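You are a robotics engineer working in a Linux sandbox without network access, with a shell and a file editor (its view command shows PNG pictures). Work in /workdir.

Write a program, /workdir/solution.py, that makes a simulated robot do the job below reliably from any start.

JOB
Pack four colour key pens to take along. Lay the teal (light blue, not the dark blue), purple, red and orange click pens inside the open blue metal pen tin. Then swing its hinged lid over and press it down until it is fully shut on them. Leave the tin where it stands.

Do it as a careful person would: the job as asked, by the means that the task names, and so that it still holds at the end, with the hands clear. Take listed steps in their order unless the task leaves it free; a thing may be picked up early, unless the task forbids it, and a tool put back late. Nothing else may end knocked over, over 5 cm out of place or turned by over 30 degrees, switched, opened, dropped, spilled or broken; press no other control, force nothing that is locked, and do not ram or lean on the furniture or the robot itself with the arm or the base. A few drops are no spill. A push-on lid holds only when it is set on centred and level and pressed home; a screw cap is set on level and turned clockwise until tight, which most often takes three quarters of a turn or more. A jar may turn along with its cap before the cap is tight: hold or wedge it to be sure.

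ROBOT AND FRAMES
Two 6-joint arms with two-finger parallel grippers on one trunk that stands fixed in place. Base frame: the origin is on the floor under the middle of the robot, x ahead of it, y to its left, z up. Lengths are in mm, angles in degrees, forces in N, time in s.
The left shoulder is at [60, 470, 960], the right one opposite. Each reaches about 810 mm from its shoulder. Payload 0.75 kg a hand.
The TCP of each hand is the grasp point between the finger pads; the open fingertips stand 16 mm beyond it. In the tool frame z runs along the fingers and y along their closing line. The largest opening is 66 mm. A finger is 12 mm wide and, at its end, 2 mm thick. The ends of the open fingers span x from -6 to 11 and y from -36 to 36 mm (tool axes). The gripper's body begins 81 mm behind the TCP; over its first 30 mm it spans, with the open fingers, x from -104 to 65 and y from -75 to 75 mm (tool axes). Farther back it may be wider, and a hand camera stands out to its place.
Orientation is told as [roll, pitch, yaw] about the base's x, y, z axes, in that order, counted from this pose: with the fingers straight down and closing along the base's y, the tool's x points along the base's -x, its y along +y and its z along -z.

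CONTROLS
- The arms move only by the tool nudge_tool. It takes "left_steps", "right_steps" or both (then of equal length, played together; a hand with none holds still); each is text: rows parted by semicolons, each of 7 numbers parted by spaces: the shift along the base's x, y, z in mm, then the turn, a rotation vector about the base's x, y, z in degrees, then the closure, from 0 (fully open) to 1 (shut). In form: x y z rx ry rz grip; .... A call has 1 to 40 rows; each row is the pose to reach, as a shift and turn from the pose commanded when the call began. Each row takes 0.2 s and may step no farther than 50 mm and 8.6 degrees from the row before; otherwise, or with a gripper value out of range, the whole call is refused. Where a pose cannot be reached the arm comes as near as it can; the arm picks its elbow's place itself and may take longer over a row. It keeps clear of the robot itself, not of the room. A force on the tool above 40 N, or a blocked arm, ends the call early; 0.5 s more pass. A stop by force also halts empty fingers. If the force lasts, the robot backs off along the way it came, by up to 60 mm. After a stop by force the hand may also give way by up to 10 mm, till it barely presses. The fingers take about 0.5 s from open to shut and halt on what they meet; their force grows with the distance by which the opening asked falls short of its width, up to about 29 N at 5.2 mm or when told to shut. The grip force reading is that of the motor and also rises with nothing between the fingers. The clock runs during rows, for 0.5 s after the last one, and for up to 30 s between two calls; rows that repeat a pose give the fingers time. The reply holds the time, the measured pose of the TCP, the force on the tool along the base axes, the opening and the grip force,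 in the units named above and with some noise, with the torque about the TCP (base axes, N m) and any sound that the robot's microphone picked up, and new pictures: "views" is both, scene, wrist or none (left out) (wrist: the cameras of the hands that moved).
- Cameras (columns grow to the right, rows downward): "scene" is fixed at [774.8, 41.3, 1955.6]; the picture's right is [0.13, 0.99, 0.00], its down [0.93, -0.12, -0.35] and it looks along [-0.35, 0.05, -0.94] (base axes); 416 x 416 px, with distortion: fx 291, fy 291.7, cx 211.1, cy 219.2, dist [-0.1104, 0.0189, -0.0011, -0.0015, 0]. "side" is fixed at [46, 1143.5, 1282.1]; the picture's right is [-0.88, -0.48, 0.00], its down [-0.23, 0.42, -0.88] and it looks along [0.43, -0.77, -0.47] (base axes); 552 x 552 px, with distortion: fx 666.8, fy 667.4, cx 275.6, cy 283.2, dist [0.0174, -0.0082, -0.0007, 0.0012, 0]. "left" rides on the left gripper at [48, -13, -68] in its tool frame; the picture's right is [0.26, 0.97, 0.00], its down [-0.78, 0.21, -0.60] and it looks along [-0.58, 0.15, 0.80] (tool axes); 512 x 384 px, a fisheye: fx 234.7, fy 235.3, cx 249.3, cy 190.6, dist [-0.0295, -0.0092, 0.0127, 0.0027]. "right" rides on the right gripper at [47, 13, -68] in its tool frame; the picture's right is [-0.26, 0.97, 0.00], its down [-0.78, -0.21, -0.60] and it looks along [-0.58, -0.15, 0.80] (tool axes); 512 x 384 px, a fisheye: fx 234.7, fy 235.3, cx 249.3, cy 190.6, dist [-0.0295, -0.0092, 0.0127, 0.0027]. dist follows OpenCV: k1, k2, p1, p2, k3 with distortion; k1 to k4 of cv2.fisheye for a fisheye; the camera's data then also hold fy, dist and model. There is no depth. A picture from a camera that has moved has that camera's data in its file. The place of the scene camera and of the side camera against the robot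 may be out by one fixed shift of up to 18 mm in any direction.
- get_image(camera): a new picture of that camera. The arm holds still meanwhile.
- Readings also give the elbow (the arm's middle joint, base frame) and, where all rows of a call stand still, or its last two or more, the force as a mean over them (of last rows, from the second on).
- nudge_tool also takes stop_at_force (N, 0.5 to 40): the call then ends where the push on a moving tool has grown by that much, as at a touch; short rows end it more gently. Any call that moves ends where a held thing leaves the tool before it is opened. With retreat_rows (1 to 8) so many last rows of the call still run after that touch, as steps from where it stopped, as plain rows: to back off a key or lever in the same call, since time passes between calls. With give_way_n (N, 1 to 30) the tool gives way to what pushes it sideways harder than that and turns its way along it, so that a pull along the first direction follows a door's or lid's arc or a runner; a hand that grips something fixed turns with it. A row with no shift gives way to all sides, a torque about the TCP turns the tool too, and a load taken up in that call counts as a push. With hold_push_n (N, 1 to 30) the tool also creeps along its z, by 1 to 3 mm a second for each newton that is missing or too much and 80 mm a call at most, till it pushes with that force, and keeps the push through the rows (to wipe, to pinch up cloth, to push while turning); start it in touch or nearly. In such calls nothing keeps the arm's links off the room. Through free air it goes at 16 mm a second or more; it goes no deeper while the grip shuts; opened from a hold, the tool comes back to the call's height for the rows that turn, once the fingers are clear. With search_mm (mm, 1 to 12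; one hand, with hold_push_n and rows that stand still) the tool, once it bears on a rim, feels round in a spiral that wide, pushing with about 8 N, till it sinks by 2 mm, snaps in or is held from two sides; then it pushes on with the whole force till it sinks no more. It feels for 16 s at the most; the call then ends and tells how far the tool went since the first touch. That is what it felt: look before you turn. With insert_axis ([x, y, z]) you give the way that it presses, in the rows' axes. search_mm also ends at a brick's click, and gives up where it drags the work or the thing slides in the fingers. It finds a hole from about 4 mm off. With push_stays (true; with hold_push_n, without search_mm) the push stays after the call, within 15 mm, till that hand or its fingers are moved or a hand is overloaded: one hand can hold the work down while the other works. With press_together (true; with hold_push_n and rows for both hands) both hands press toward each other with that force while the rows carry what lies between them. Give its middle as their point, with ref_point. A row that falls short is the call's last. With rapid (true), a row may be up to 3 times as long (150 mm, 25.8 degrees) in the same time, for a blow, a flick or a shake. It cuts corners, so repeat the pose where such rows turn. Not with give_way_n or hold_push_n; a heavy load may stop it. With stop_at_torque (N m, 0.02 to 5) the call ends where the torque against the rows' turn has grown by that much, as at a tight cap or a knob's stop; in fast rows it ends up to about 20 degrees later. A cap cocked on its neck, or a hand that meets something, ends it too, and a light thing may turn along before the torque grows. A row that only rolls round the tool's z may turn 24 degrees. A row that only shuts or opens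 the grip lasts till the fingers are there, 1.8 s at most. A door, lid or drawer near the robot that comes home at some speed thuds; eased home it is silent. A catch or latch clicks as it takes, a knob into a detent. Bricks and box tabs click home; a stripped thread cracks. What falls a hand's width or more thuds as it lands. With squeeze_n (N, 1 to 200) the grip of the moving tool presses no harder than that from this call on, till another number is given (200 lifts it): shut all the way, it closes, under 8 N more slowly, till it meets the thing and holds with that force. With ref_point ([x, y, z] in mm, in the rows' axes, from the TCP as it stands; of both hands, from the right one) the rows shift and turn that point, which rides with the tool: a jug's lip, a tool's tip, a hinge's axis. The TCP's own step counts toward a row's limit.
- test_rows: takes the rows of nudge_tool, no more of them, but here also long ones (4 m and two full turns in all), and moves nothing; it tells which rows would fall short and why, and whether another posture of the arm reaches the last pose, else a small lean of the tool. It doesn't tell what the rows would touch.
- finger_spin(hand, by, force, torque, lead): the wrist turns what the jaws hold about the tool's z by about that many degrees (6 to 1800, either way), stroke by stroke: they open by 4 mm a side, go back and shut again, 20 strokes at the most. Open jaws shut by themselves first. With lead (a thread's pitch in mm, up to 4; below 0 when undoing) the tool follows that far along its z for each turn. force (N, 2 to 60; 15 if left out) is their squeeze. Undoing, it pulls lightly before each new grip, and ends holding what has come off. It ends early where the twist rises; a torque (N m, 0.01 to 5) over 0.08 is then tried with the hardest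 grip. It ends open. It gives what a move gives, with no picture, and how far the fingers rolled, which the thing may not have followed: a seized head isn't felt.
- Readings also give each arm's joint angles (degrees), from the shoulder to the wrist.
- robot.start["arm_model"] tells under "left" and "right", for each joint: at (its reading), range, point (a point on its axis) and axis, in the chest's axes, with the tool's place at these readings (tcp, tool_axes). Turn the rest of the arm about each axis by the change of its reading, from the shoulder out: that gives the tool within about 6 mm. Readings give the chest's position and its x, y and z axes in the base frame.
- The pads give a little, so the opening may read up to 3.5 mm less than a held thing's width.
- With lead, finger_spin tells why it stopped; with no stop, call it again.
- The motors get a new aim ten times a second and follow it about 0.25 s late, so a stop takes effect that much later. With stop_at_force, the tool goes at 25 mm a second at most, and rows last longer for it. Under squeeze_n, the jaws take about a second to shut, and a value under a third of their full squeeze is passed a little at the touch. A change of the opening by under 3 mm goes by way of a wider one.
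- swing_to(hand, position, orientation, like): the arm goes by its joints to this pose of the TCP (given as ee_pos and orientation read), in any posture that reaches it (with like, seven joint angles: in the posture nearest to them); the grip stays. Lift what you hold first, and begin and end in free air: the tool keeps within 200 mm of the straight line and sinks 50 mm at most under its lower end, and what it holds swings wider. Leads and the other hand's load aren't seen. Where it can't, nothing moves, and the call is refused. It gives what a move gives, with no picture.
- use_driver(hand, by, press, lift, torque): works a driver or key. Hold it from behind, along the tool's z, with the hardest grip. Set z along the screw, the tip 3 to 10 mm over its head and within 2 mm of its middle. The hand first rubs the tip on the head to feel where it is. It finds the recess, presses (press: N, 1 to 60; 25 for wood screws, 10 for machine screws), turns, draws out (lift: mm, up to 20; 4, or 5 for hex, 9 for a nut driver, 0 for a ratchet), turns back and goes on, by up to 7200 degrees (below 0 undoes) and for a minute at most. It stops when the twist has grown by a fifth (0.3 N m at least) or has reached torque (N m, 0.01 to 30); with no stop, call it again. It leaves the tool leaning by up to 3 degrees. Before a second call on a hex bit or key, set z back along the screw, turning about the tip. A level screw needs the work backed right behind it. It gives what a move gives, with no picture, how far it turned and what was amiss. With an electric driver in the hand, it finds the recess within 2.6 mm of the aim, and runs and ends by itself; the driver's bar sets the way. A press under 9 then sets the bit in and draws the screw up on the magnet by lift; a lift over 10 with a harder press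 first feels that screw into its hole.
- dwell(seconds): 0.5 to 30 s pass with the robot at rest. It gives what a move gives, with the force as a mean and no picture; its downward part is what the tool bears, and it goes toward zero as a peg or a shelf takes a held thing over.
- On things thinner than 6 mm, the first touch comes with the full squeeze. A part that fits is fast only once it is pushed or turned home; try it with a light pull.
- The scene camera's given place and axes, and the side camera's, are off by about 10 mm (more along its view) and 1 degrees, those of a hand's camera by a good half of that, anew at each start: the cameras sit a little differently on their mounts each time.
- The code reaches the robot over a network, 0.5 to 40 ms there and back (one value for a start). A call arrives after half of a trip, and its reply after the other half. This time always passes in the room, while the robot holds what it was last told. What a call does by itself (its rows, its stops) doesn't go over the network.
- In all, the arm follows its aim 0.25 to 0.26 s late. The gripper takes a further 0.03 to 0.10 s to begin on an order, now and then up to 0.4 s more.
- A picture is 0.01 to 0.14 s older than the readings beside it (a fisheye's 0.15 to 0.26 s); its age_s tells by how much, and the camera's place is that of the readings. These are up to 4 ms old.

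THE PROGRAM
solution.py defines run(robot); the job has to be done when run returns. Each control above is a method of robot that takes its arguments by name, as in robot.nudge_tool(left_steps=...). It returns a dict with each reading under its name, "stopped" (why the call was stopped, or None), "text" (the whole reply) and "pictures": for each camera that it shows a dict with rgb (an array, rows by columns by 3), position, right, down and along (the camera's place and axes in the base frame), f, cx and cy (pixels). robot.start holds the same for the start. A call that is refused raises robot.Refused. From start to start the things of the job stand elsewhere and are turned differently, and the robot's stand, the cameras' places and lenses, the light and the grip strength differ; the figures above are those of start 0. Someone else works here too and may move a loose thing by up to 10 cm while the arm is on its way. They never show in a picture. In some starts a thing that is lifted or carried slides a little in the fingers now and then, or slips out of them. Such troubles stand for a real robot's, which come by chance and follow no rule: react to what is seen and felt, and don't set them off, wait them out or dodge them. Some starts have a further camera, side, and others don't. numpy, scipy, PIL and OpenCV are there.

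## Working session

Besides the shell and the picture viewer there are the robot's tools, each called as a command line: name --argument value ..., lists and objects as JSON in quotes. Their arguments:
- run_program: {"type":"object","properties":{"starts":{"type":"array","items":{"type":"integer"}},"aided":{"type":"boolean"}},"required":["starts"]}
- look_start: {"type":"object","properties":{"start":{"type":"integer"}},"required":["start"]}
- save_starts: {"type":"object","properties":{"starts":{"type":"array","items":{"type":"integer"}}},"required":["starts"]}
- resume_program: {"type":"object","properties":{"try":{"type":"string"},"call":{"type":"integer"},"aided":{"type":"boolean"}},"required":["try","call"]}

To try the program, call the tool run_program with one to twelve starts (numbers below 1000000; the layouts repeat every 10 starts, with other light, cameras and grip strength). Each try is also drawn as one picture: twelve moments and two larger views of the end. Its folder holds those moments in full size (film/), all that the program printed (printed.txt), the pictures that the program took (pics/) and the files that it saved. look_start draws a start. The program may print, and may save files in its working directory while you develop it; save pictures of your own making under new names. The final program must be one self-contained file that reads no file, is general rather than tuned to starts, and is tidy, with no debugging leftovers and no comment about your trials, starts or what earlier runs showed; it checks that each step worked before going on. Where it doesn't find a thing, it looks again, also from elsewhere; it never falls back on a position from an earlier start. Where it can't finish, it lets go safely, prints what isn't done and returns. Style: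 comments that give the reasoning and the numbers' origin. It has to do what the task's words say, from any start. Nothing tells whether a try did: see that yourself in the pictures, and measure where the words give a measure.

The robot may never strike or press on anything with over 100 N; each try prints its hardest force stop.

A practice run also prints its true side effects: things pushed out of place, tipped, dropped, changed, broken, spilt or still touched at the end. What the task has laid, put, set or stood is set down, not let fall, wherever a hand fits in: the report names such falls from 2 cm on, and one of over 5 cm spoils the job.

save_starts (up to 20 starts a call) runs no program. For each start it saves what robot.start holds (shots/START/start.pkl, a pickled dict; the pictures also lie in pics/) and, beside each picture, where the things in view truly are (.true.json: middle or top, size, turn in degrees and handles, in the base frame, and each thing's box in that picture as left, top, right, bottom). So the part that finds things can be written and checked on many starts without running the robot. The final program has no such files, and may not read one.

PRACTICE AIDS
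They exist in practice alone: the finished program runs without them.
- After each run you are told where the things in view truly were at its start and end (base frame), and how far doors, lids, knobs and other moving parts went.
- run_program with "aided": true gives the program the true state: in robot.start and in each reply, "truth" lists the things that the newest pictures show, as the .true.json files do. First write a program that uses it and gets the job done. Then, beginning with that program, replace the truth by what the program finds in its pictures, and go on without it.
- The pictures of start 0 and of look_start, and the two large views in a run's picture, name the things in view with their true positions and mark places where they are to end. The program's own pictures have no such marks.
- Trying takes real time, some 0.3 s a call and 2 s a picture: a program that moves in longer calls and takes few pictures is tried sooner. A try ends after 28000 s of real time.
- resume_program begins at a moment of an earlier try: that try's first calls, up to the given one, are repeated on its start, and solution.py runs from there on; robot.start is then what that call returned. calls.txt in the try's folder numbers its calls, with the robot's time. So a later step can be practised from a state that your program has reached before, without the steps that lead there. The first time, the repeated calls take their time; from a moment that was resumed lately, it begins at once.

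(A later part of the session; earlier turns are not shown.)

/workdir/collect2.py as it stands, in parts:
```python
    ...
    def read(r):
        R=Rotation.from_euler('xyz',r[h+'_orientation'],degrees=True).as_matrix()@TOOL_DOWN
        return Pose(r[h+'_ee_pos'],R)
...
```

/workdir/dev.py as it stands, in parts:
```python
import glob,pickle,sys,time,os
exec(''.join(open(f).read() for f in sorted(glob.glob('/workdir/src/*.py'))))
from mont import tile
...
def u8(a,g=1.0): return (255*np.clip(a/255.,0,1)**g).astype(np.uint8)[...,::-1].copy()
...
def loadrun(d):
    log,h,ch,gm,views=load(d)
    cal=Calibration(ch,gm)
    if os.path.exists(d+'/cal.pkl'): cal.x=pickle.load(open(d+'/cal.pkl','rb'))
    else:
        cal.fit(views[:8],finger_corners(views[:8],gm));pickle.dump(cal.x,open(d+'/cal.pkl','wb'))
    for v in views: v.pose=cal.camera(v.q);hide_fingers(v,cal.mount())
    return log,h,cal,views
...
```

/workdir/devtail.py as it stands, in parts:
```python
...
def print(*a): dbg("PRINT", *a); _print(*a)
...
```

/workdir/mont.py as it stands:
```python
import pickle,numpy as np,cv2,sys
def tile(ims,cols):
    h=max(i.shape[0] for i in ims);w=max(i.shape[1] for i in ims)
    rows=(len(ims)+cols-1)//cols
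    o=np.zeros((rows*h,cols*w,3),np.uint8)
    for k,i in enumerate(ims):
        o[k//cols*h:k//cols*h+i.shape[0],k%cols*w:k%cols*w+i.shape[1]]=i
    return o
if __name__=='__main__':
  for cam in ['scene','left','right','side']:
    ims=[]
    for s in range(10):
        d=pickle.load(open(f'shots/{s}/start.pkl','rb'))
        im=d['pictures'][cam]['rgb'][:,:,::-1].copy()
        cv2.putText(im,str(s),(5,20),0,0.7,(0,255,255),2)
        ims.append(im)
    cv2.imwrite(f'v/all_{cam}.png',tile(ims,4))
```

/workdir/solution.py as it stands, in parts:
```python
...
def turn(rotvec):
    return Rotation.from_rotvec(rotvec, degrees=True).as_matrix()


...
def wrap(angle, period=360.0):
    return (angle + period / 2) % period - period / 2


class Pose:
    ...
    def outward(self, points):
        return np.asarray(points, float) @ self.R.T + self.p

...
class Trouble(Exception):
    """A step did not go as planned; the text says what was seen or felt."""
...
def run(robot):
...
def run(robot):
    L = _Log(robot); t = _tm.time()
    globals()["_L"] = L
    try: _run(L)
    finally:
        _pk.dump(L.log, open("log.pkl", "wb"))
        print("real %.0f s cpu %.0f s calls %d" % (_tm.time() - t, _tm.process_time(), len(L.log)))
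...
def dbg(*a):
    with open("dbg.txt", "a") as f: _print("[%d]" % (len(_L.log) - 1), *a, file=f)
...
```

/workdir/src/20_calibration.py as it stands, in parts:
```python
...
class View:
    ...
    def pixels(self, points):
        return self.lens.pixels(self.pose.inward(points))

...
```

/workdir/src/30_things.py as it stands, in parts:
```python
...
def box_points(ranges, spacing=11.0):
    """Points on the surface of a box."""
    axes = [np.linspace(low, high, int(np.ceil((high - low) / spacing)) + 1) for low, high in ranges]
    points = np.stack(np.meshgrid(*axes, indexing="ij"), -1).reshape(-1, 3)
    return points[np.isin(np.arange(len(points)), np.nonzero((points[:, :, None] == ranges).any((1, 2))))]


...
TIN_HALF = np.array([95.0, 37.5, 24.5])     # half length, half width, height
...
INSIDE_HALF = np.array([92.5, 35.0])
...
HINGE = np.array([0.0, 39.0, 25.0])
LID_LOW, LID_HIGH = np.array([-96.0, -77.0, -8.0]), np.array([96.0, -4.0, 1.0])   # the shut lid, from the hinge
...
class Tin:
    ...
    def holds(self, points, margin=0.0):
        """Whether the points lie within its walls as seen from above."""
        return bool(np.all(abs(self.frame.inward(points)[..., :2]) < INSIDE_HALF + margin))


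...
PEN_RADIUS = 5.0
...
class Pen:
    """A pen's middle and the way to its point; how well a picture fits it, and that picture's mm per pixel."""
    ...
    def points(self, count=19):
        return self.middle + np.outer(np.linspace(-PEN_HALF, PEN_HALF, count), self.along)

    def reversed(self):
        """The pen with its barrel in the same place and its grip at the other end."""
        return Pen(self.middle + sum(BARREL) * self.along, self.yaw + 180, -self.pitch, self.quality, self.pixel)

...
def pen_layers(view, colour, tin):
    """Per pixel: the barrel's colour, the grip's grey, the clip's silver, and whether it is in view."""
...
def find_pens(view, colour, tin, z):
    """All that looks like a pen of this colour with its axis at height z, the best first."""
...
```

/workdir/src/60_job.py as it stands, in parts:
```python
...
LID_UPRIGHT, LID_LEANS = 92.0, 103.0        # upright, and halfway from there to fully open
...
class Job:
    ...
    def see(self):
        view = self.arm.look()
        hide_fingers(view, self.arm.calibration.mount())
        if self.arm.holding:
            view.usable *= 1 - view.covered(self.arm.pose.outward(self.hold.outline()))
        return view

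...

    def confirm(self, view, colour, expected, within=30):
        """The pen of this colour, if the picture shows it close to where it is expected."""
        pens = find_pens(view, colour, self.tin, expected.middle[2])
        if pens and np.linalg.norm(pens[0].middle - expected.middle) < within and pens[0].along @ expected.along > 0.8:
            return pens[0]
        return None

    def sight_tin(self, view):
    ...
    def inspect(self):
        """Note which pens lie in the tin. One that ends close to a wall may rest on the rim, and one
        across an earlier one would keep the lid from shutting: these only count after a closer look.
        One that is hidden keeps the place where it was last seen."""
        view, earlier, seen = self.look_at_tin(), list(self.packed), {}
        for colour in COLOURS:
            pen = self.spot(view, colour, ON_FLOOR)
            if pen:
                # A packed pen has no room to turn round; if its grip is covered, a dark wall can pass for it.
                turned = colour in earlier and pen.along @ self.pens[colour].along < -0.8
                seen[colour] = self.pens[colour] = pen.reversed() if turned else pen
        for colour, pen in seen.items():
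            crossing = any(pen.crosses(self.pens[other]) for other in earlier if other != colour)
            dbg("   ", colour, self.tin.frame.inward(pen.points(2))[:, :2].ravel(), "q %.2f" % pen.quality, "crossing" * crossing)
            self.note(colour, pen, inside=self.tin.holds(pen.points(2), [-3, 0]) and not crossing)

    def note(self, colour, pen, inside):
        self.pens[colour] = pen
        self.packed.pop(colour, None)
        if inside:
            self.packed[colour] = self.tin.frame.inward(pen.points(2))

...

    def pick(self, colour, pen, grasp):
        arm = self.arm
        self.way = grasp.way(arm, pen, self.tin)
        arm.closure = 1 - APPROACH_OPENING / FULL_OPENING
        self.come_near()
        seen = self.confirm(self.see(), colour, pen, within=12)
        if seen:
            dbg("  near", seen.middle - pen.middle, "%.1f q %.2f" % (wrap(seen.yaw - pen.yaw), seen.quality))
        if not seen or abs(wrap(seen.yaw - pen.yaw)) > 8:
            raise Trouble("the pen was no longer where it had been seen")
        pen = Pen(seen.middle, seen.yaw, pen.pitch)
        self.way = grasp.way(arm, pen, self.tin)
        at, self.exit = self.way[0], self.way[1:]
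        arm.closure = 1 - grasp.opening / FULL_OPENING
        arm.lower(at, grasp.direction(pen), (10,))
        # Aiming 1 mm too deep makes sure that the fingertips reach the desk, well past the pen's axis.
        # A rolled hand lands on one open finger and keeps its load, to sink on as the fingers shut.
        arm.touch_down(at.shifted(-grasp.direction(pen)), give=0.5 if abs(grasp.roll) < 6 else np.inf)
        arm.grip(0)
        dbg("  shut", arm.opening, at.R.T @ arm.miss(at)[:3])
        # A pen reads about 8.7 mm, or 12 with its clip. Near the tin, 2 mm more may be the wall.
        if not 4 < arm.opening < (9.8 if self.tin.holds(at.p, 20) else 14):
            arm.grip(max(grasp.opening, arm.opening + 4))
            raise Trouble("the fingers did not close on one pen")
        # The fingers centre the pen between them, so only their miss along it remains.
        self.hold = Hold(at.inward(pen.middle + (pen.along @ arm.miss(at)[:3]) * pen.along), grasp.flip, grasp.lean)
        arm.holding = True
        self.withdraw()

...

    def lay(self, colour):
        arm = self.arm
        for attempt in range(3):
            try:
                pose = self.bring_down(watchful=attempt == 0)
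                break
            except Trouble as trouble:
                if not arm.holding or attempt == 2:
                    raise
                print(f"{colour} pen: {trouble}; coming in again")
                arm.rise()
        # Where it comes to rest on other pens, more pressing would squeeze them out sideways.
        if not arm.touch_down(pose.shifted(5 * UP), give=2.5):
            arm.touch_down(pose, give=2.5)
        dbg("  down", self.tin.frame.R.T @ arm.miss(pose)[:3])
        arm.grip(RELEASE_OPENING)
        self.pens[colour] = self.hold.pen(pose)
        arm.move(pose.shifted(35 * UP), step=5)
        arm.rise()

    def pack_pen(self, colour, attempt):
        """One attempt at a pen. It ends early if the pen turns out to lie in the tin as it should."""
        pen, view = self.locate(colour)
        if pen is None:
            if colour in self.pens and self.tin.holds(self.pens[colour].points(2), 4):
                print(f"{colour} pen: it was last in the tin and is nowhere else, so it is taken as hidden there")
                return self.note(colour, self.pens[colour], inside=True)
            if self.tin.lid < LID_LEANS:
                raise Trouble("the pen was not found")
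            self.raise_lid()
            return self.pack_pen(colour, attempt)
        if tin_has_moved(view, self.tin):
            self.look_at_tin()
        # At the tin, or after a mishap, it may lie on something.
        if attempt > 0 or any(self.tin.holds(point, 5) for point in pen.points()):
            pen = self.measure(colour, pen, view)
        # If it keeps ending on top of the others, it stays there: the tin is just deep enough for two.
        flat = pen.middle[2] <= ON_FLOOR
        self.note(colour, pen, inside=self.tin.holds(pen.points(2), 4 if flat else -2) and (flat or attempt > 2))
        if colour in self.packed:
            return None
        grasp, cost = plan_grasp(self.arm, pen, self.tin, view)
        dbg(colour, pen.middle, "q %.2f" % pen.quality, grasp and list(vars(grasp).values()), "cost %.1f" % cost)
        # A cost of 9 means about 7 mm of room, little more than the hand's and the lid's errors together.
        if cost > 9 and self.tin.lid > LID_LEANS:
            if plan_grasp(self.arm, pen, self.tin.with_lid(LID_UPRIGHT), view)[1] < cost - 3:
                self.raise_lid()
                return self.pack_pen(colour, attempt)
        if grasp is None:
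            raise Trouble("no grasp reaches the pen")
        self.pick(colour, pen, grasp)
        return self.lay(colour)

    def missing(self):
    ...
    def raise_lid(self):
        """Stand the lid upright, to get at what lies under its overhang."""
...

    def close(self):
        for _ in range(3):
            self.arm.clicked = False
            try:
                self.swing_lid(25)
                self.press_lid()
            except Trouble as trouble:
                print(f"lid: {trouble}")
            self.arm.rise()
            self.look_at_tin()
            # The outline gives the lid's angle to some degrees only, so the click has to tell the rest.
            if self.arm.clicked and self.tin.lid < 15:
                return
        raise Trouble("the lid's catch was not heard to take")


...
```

```bash
cd /workdir && cat > t23.py <<'EOF'
from dev import *
log,h,cal,views=loadrun('runs/027_start241')
g=np.float32([1.024,1,.98])
tin=Tin(498,-584.9,142.8)
ims=[]
for v in views:
    if v.k in (66,86):
        v.rgb=v.rgb*g
        exp=Pen([508.9,-567.5,787.7],12.1,6.6)
        ps=find_pens(v,'teal',tin,787.7)
        print(v.k,[(p.middle,round(p.yaw,1),round(p.quality,2)) for p in ps])
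        im=u8(v.rgb,.7)
        for p in v.pixels(exp.points()): cv2.circle(im,tuple(int(a) for a in p),2,(0,255,255),-1)
        ims.append(im); ims.append(u8(255*pen_layers(v,'teal',tin)[...,:3]))
cv2.imwrite('v/a.png',tile(ims,2))
EOF
python3 t23.py
```

```text
66 [(array([ 474.5, -575.5,  787.7]), np.float64(-167.9), 0.97)]
86 [(array([ 474.5, -575.3,  787.7]), np.float64(-167.9), 0.96), (array([ 533.9, -565.9,  787.7]), 170.4, 0.45)]
```

View /workdir/v/a.png

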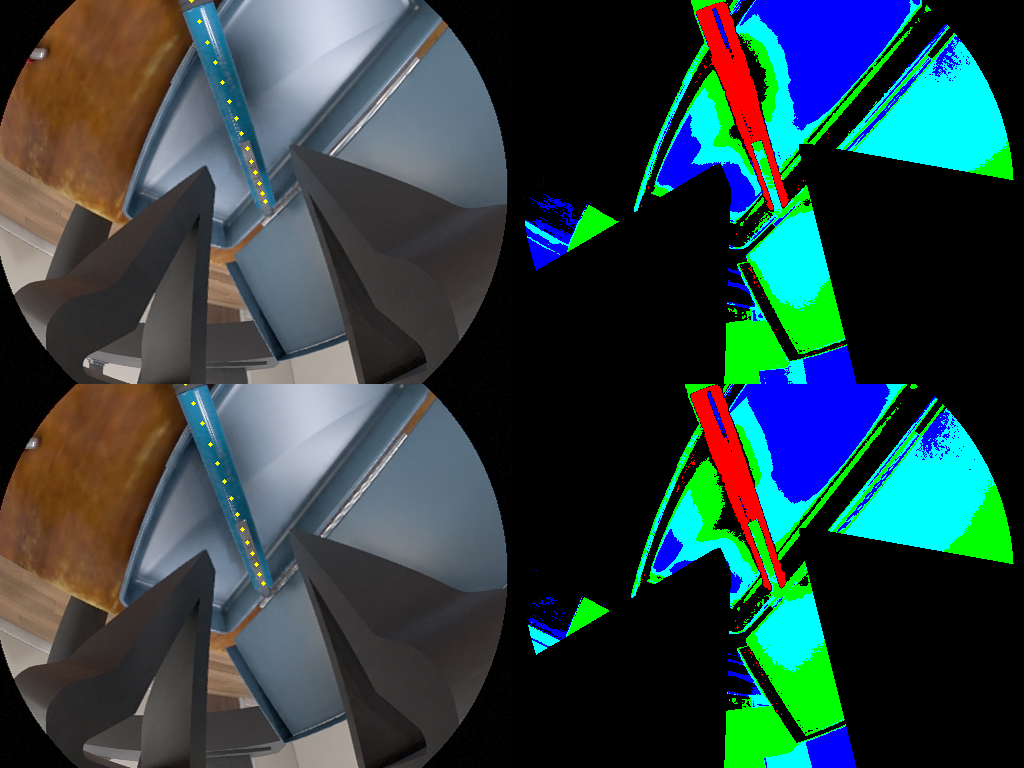

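```bash
cd /workdir && cp -r src bak/src_v4 && python3 - <<'EOF'
import re
def sub(path, old, new):
    s = open(path).read(); assert s.count(old) == 1, (path, old, s.count(old)); open(path, 'w').write(s.replace(old, new))
T, J = 'src/30_things.py', 'src/60_job.py'
sub(T, '''    def reversed(self):
        """The pen with its barrel in the same place and its grip at the other end."""
        return Pen(''', '''    def pointing_like(self, other):
        """The pen with its barrel in the same place and its grip at the same end as the other's.
        Where the grip is out of sight, a dark wall at the wrong end can pass for it."""
        if self.along @ other.along > 0:
            return self
        return Pen(''')
sub(J, '''    def confirm(self, view, colour, expected, within=30):
        """The pen of this colour, if the picture shows it close to where it is expected."""
        pens = find_pens(view, colour, self.tin, expected.middle[2])
        if pens and np.linalg.norm(pens[0].middle - expected.middle) < within and pens[0].along @ expected.along > 0.8:
            return pens[0]
        return None
''', '''    def confirm(self, view, colour, expected, within=30, either_way=False):
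        """The pen of this colour, if the picture shows it close to where it is expected."""
        pens = find_pens(view, colour, self.tin, expected.middle[2])
        if not pens:
            return None
        pen = pens[0].pointing_like(expected) if either_way else pens[0]
        return pen if np.linalg.norm(pen.middle - expected.middle) < within and pen.along @ expected.along > 0.8 else None
''')
sub(J, '''                # A packed pen has no room to turn round; if its grip is covered, a dark wall can pass for it.
                turned = colour in earlier and pen.along @ self.pens[colour].along < -0.8
                seen[colour] = self.pens[colour] = pen.reversed() if turned else pen
''', '''                # A packed pen has no room to turn round.
                seen[colour] = self.pens[colour] = pen.pointing_like(self.pens[colour]) if colour in earlier else pen
''')
sub(J, '''        seen = self.confirm(self.see(), colour, pen, within=12)
        if seen:
            dbg("  near", seen.middle - pen.middle, "%.1f q %.2f" % (wrap(seen.yaw - pen.yaw), seen.quality))
''', '''        seen = self.confirm(self.see(), colour, pen, within=12, either_way=True)
        dbg("  near", seen and (seen.middle - pen.middle, "%.1f q %.2f" % (wrap(seen.yaw - pen.yaw), seen.quality)))
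''')
sub(J, '''    def pick(self, colour, pen, grasp):
        arm = self.arm
''', '''    def pick(self, colour, pen, grasp):
        """Come down over the pen, correct the aim by one more look, pinch it and lift it."""
        arm = self.arm
''')
sub(J, '''    def lay(self, colour):
        arm = self.arm
''', '''    def lay(self, colour):
        """Set the held pen down in the tin and let go of it."""
        arm = self.arm
''')
sub(J, '''    def close(self):
''', '''    def close(self):
        """Swing the lid over and press it home, with up to three attempts."""
''')
sub(J, '''        if pen is None:
            if colour in self.pens and self.tin.holds(self.pens[colour].points(2), 4):
                print(f"{colour} pen: it was last in the tin and is nowhere else, so it is taken as hidden there")
                return self.note(colour, self.pens[colour], inside=True)
            if self.tin.lid < LID_LEANS:
                raise Trouble("the pen was not found")
            self.raise_lid()
            return self.pack_pen(colour, attempt)
''', '''        if pen is None:
            if colour in self.pens and self.tin.holds(self.pens[colour].points(2), 4):
                print(f"{colour} pen: it was last in the tin and is nowhere else, so it is taken as hidden there")
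                self.note(colour, self.pens[colour], inside=True)
            elif self.tin.lid > LID_LEANS:
                # The open lid may be hiding it.
                self.raise_lid()
                self.pack_pen(colour, attempt)
            else:
                raise Trouble("the pen was not found")
            return
''')
sub(J, '''        if colour in self.packed:
            return None
''', '''        if colour in self.packed:
            return
''')
sub(J, '''                self.raise_lid()
                return self.pack_pen(colour, attempt)
''', '''                self.raise_lid()
                self.pack_pen(colour, attempt)
                return
''')
sub(J, "        return self.lay(colour)\n", "        self.lay(colour)\n")
sub(J, '''    def note(self, colour, pen, inside):
''', '''    def note(self, colour, pen, inside):
        """Remember where a pen lies, and whether it counts as packed."""
''')
EOF
cat > final.py <<'EOF'
import glob,re
parts=[open(f).read() for f in sorted(glob.glob('/workdir/src/*.py'))]
parts=[''.join(l for l in p.splitlines(True) if not l.lstrip().startswith('dbg(')).strip('\n') for p in parts]
s=parts[0]+'\n\n'+'\n\n\n'.join(parts[1:])+'\n'
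s=re.sub(r'\n+(# -{60,} [^\n]*)\n+', r'\n\n\n\1\n\n', s)
open('/workdir/solution.py','w').write(s)
EOF
python3 final.py && python3 -c "import solution" && grep -n "dbg\|truth\|open(" solution.py; wc solution.py; awk '{ if (length($0) > 125) print FILENAME": "FNR": "length($0) }' solution.py; python3 -m pyflakes solution.py 2>&1 | head
python3 - <<'EOF'
import ast,re,collections
s=open('/workdir/solution.py').read();t=ast.parse(s)
names=set()
for n in ast.walk(t):
    if isinstance(n,(ast.FunctionDef,ast.ClassDef)): names.add(n.name)
    if isinstance(n,ast.Name) and isinstance(n.ctx,ast.Store): names.add(n.id)
    if isinstance(n,ast.Attribute) and isinstance(n.ctx,ast.Store): names.add(n.attr)
    if isinstance(n,ast.arg): names.add(n.arg)
used=collections.Counter()
for n in ast.walk(t):
    if isinstance(n,ast.Name) and isinstance(n.ctx,ast.Load): used[n.id]+=1
    if isinstance(n,ast.Attribute) and isinstance(n.ctx,ast.Load): used[n.attr]+=1
print([n for n in names if not used[n]])
for f in ast.walk(t):
    if isinstance(f,ast.FunctionDef):
        st={n.id for n in ast.walk(f) if isinstance(n,ast.Name) and isinstance(n.ctx,ast.Store)}|{a.arg for a in f.args.args}
        ld={n.id for n in ast.walk(f) if isinstance(n,ast.Name) and isinstance(n.ctx,ast.Load)}
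        if st-ld-{'_','self'}: print(f.name,st-ld)
EOF
```

```text
 1509  9976 77326 solution.py
solution.py: 494: 126
solution.py: 647: 128
solution.py: 1071: 126
solution.py: 1430: 127
python3.13: No module named pyflakes
['__matmul__', '__init__', '_', 'run']
```

```bash
cd /workdir && python3 - <<'EOF'
def sub(path, old, new):
    s = open(path).read(); assert s.count(old) == 1, (path, old, s.count(old)); open(path, 'w').write(s.replace(old, new))
import subprocess
print(subprocess.run("sed -n '494p;647p;1071p;1430p' solution.py", shell=True, capture_output=True, text=True).stdout)
EOF
grep -n -B3 -A2 "^# -----" solution.py | head -70; grep -n -i "trial\|start \|starts\|run \|earlier" solution.py
```

```text
        return self.frame.outward(box_points(np.array([[-1, 1], [-1, 1], [1, 1]]) * np.r_[INSIDE_HALF, TIN_HALF[2]][:, None]))
            around = (cv2.GaussianBlur(value * plain, (0, 0), 12) + 0.03 * usual) / (cv2.GaussianBlur(plain, (0, 0), 12) + 0.03)
    return cost + sum(max(0, side * lane + 18 + 10.5 * count - 5 - INSIDE_HALF[1]) for side, count in counts.items() if count)
        point = tin.frame.outward(HINGE + turn([-angle, 0, 0]) @ [0, -62, LID_HIGH[2] + gap + 5.5 * np.sin(np.radians(angle))])

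12-from scipy.spatial.transform import Rotation
13-
14-
15:# ---------------------------------------------------------------- geometry
16-
17-UP = np.array([0.0, 0.0, 1.0])
--
153-        return None
154-
155-
156:# ---------------------------------------------------------------- pictures
157-
158-class View:
--
210-    return (r > 35) & (b < 0.52 * r) & (g < 0.85 * r) & (g > 0.27 * r)
211-
212-
213:# ---------------------------------------------------------------- calibration
214-
215-FINGER_CORNER = np.array([8.0, 34.0, 0.0])  # open fingertip's corner on the camera's side, from the tips' middle
--
378-        return int(np.sum(np.hypot(*misses(self.x)[:count].reshape(-1, 2).T) < 1.0))
379-
380-
381:# ---------------------------------------------------------------- the hand's shape
382-
383-# Measured from pictures of the hand. Each row: height above the fingertips, the finger's x range,
--
445-    return x, best
446-
447-
448:# ---------------------------------------------------------------- the tin
449-
450-# The tin's axes: origin on the desk under its middle, x along it, y toward the hinge.
--
592-    return outline.cell ** 2 * np.sum(inside * bare) > 700
593-
594-
595:# ---------------------------------------------------------------- the pens
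596-
597-COLOURS = ("teal", "purple", "red", "orange")
--
738-    return Pen(middle, yaw_of(along), float(np.degrees(np.arcsin(along[2]))))
739-
740-
741:# ---------------------------------------------------------------- the arm
742-
743-TCP = Pose(-TIP, np.eye(3))                 # the TCP, from the fingertips
--
915-        return view
916-
917-
918:# ---------------------------------------------------------------- plans
919-
920-PAD = np.array([2.5, 0.0, 0.0])             # middle of the fingertips' edge, which spans x from -3 to 8
--
1071-    return cost + sum(max(0, side * lane + 18 + 10.5 * count - 5 - INSIDE_HALF[1]) for side, count in counts.items() if count)
1072-
1073-
1074:# ---------------------------------------------------------------- the job
1075-
1076-# Poses for the first round of pictures: distance from the shoulder's axis, bearing from the tin
116:    """The arm's six joints as robot.start describes them. Poses are those of the fingertips."""
386:# Boxes (x, y, height ranges): the rail that the fingers run on, the housing ahead, the hand camera, the wrist.
749:TRAVEL = DESK + 140                         # the open lid is 102 mm high, and the arm may run 26 mm low
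1214:        across an earlier one would keep the lid from shutting: these only count after a closer look.
1216:        view, earlier, seen = self.look_at_tin(), list(self.packed), {}
1221:                seen[colour] = self.pens[colour] = pen.pointing_like(self.pens[colour]) if colour in earlier else pen
1223:            crossing = any(pen.crosses(self.pens[other]) for other in earlier if other != colour)
1436:        start = self.lid_pose(begin, 24)
```

```bash
cd /workdir && python3 - <<'EOF'
def sub(path, old, new):
    s = open(path).read(); assert s.count(old) == 1, (path, old, s.count(old)); open(path, 'w').write(s.replace(old, new))
T, P, J = 'src/30_things.py', 'src/50_plans.py', 'src/60_job.py'
sub(T, '''        return self.frame.outward(box_points(np.array([[-1, 1], [-1, 1], [1, 1]]) * np.r_[INSIDE_HALF, TIN_HALF[2]][:, None]))
''', '''        """Points across its opening, level with the rim."""
        ranges = np.array([[-1, 1], [-1, 1], [1, 1]]) * np.r_[INSIDE_HALF, TIN_HALF[2]][:, None]
        return self.frame.outward(box_points(ranges))
''')
sub(T, '''            around = (cv2.GaussianBlur(value * plain, (0, 0), 12) + 0.03 * usual) / (cv2.GaussianBlur(plain, (0, 0), 12) + 0.03)
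''', '''            total, share = (cv2.GaussianBlur(layer, (0, 0), 12) for layer in (value * plain, plain))
            around = (total + 0.03 * usual) / (share + 0.03)
''')
sub(P, '''    return cost + sum(max(0, side * lane + 18 + 10.5 * count - 5 - INSIDE_HALF[1]) for side, count in counts.items() if count)
''', '''    for side, count in counts.items():
        if count:
            cost += max(0, side * lane + 18 - PEN_RADIUS + 10.5 * count - INSIDE_HALF[1])
    return cost
''')
sub(J, '''        point = tin.frame.outward(HINGE + turn([-angle, 0, 0]) @ [0, -62, LID_HIGH[2] + gap + 5.5 * np.sin(np.radians(angle))])
''', '''        off = LID_HIGH[2] + gap + 5.5 * np.sin(np.radians(angle))
        point = tin.frame.outward(HINGE + turn([-angle, 0, 0]) @ [0, -62, off])
''')
EOF
python3 final.py && python3 -c "import solution" && md5sum solution.py && cp solution.py bak/final_v1.py && python3 t23.py
```

```text
f52f21f0a1f900df76c0c41dfbbac62e  solution.py
66 [(array([ 474.5, -575.5,  787.7]), np.float64(-167.9), 0.97)]
86 [(array([ 474.5, -575.3,  787.7]), np.float64(-167.9), 0.96), (array([ 533.9, -565.9,  787.7]), 170.4, 0.45)]
```

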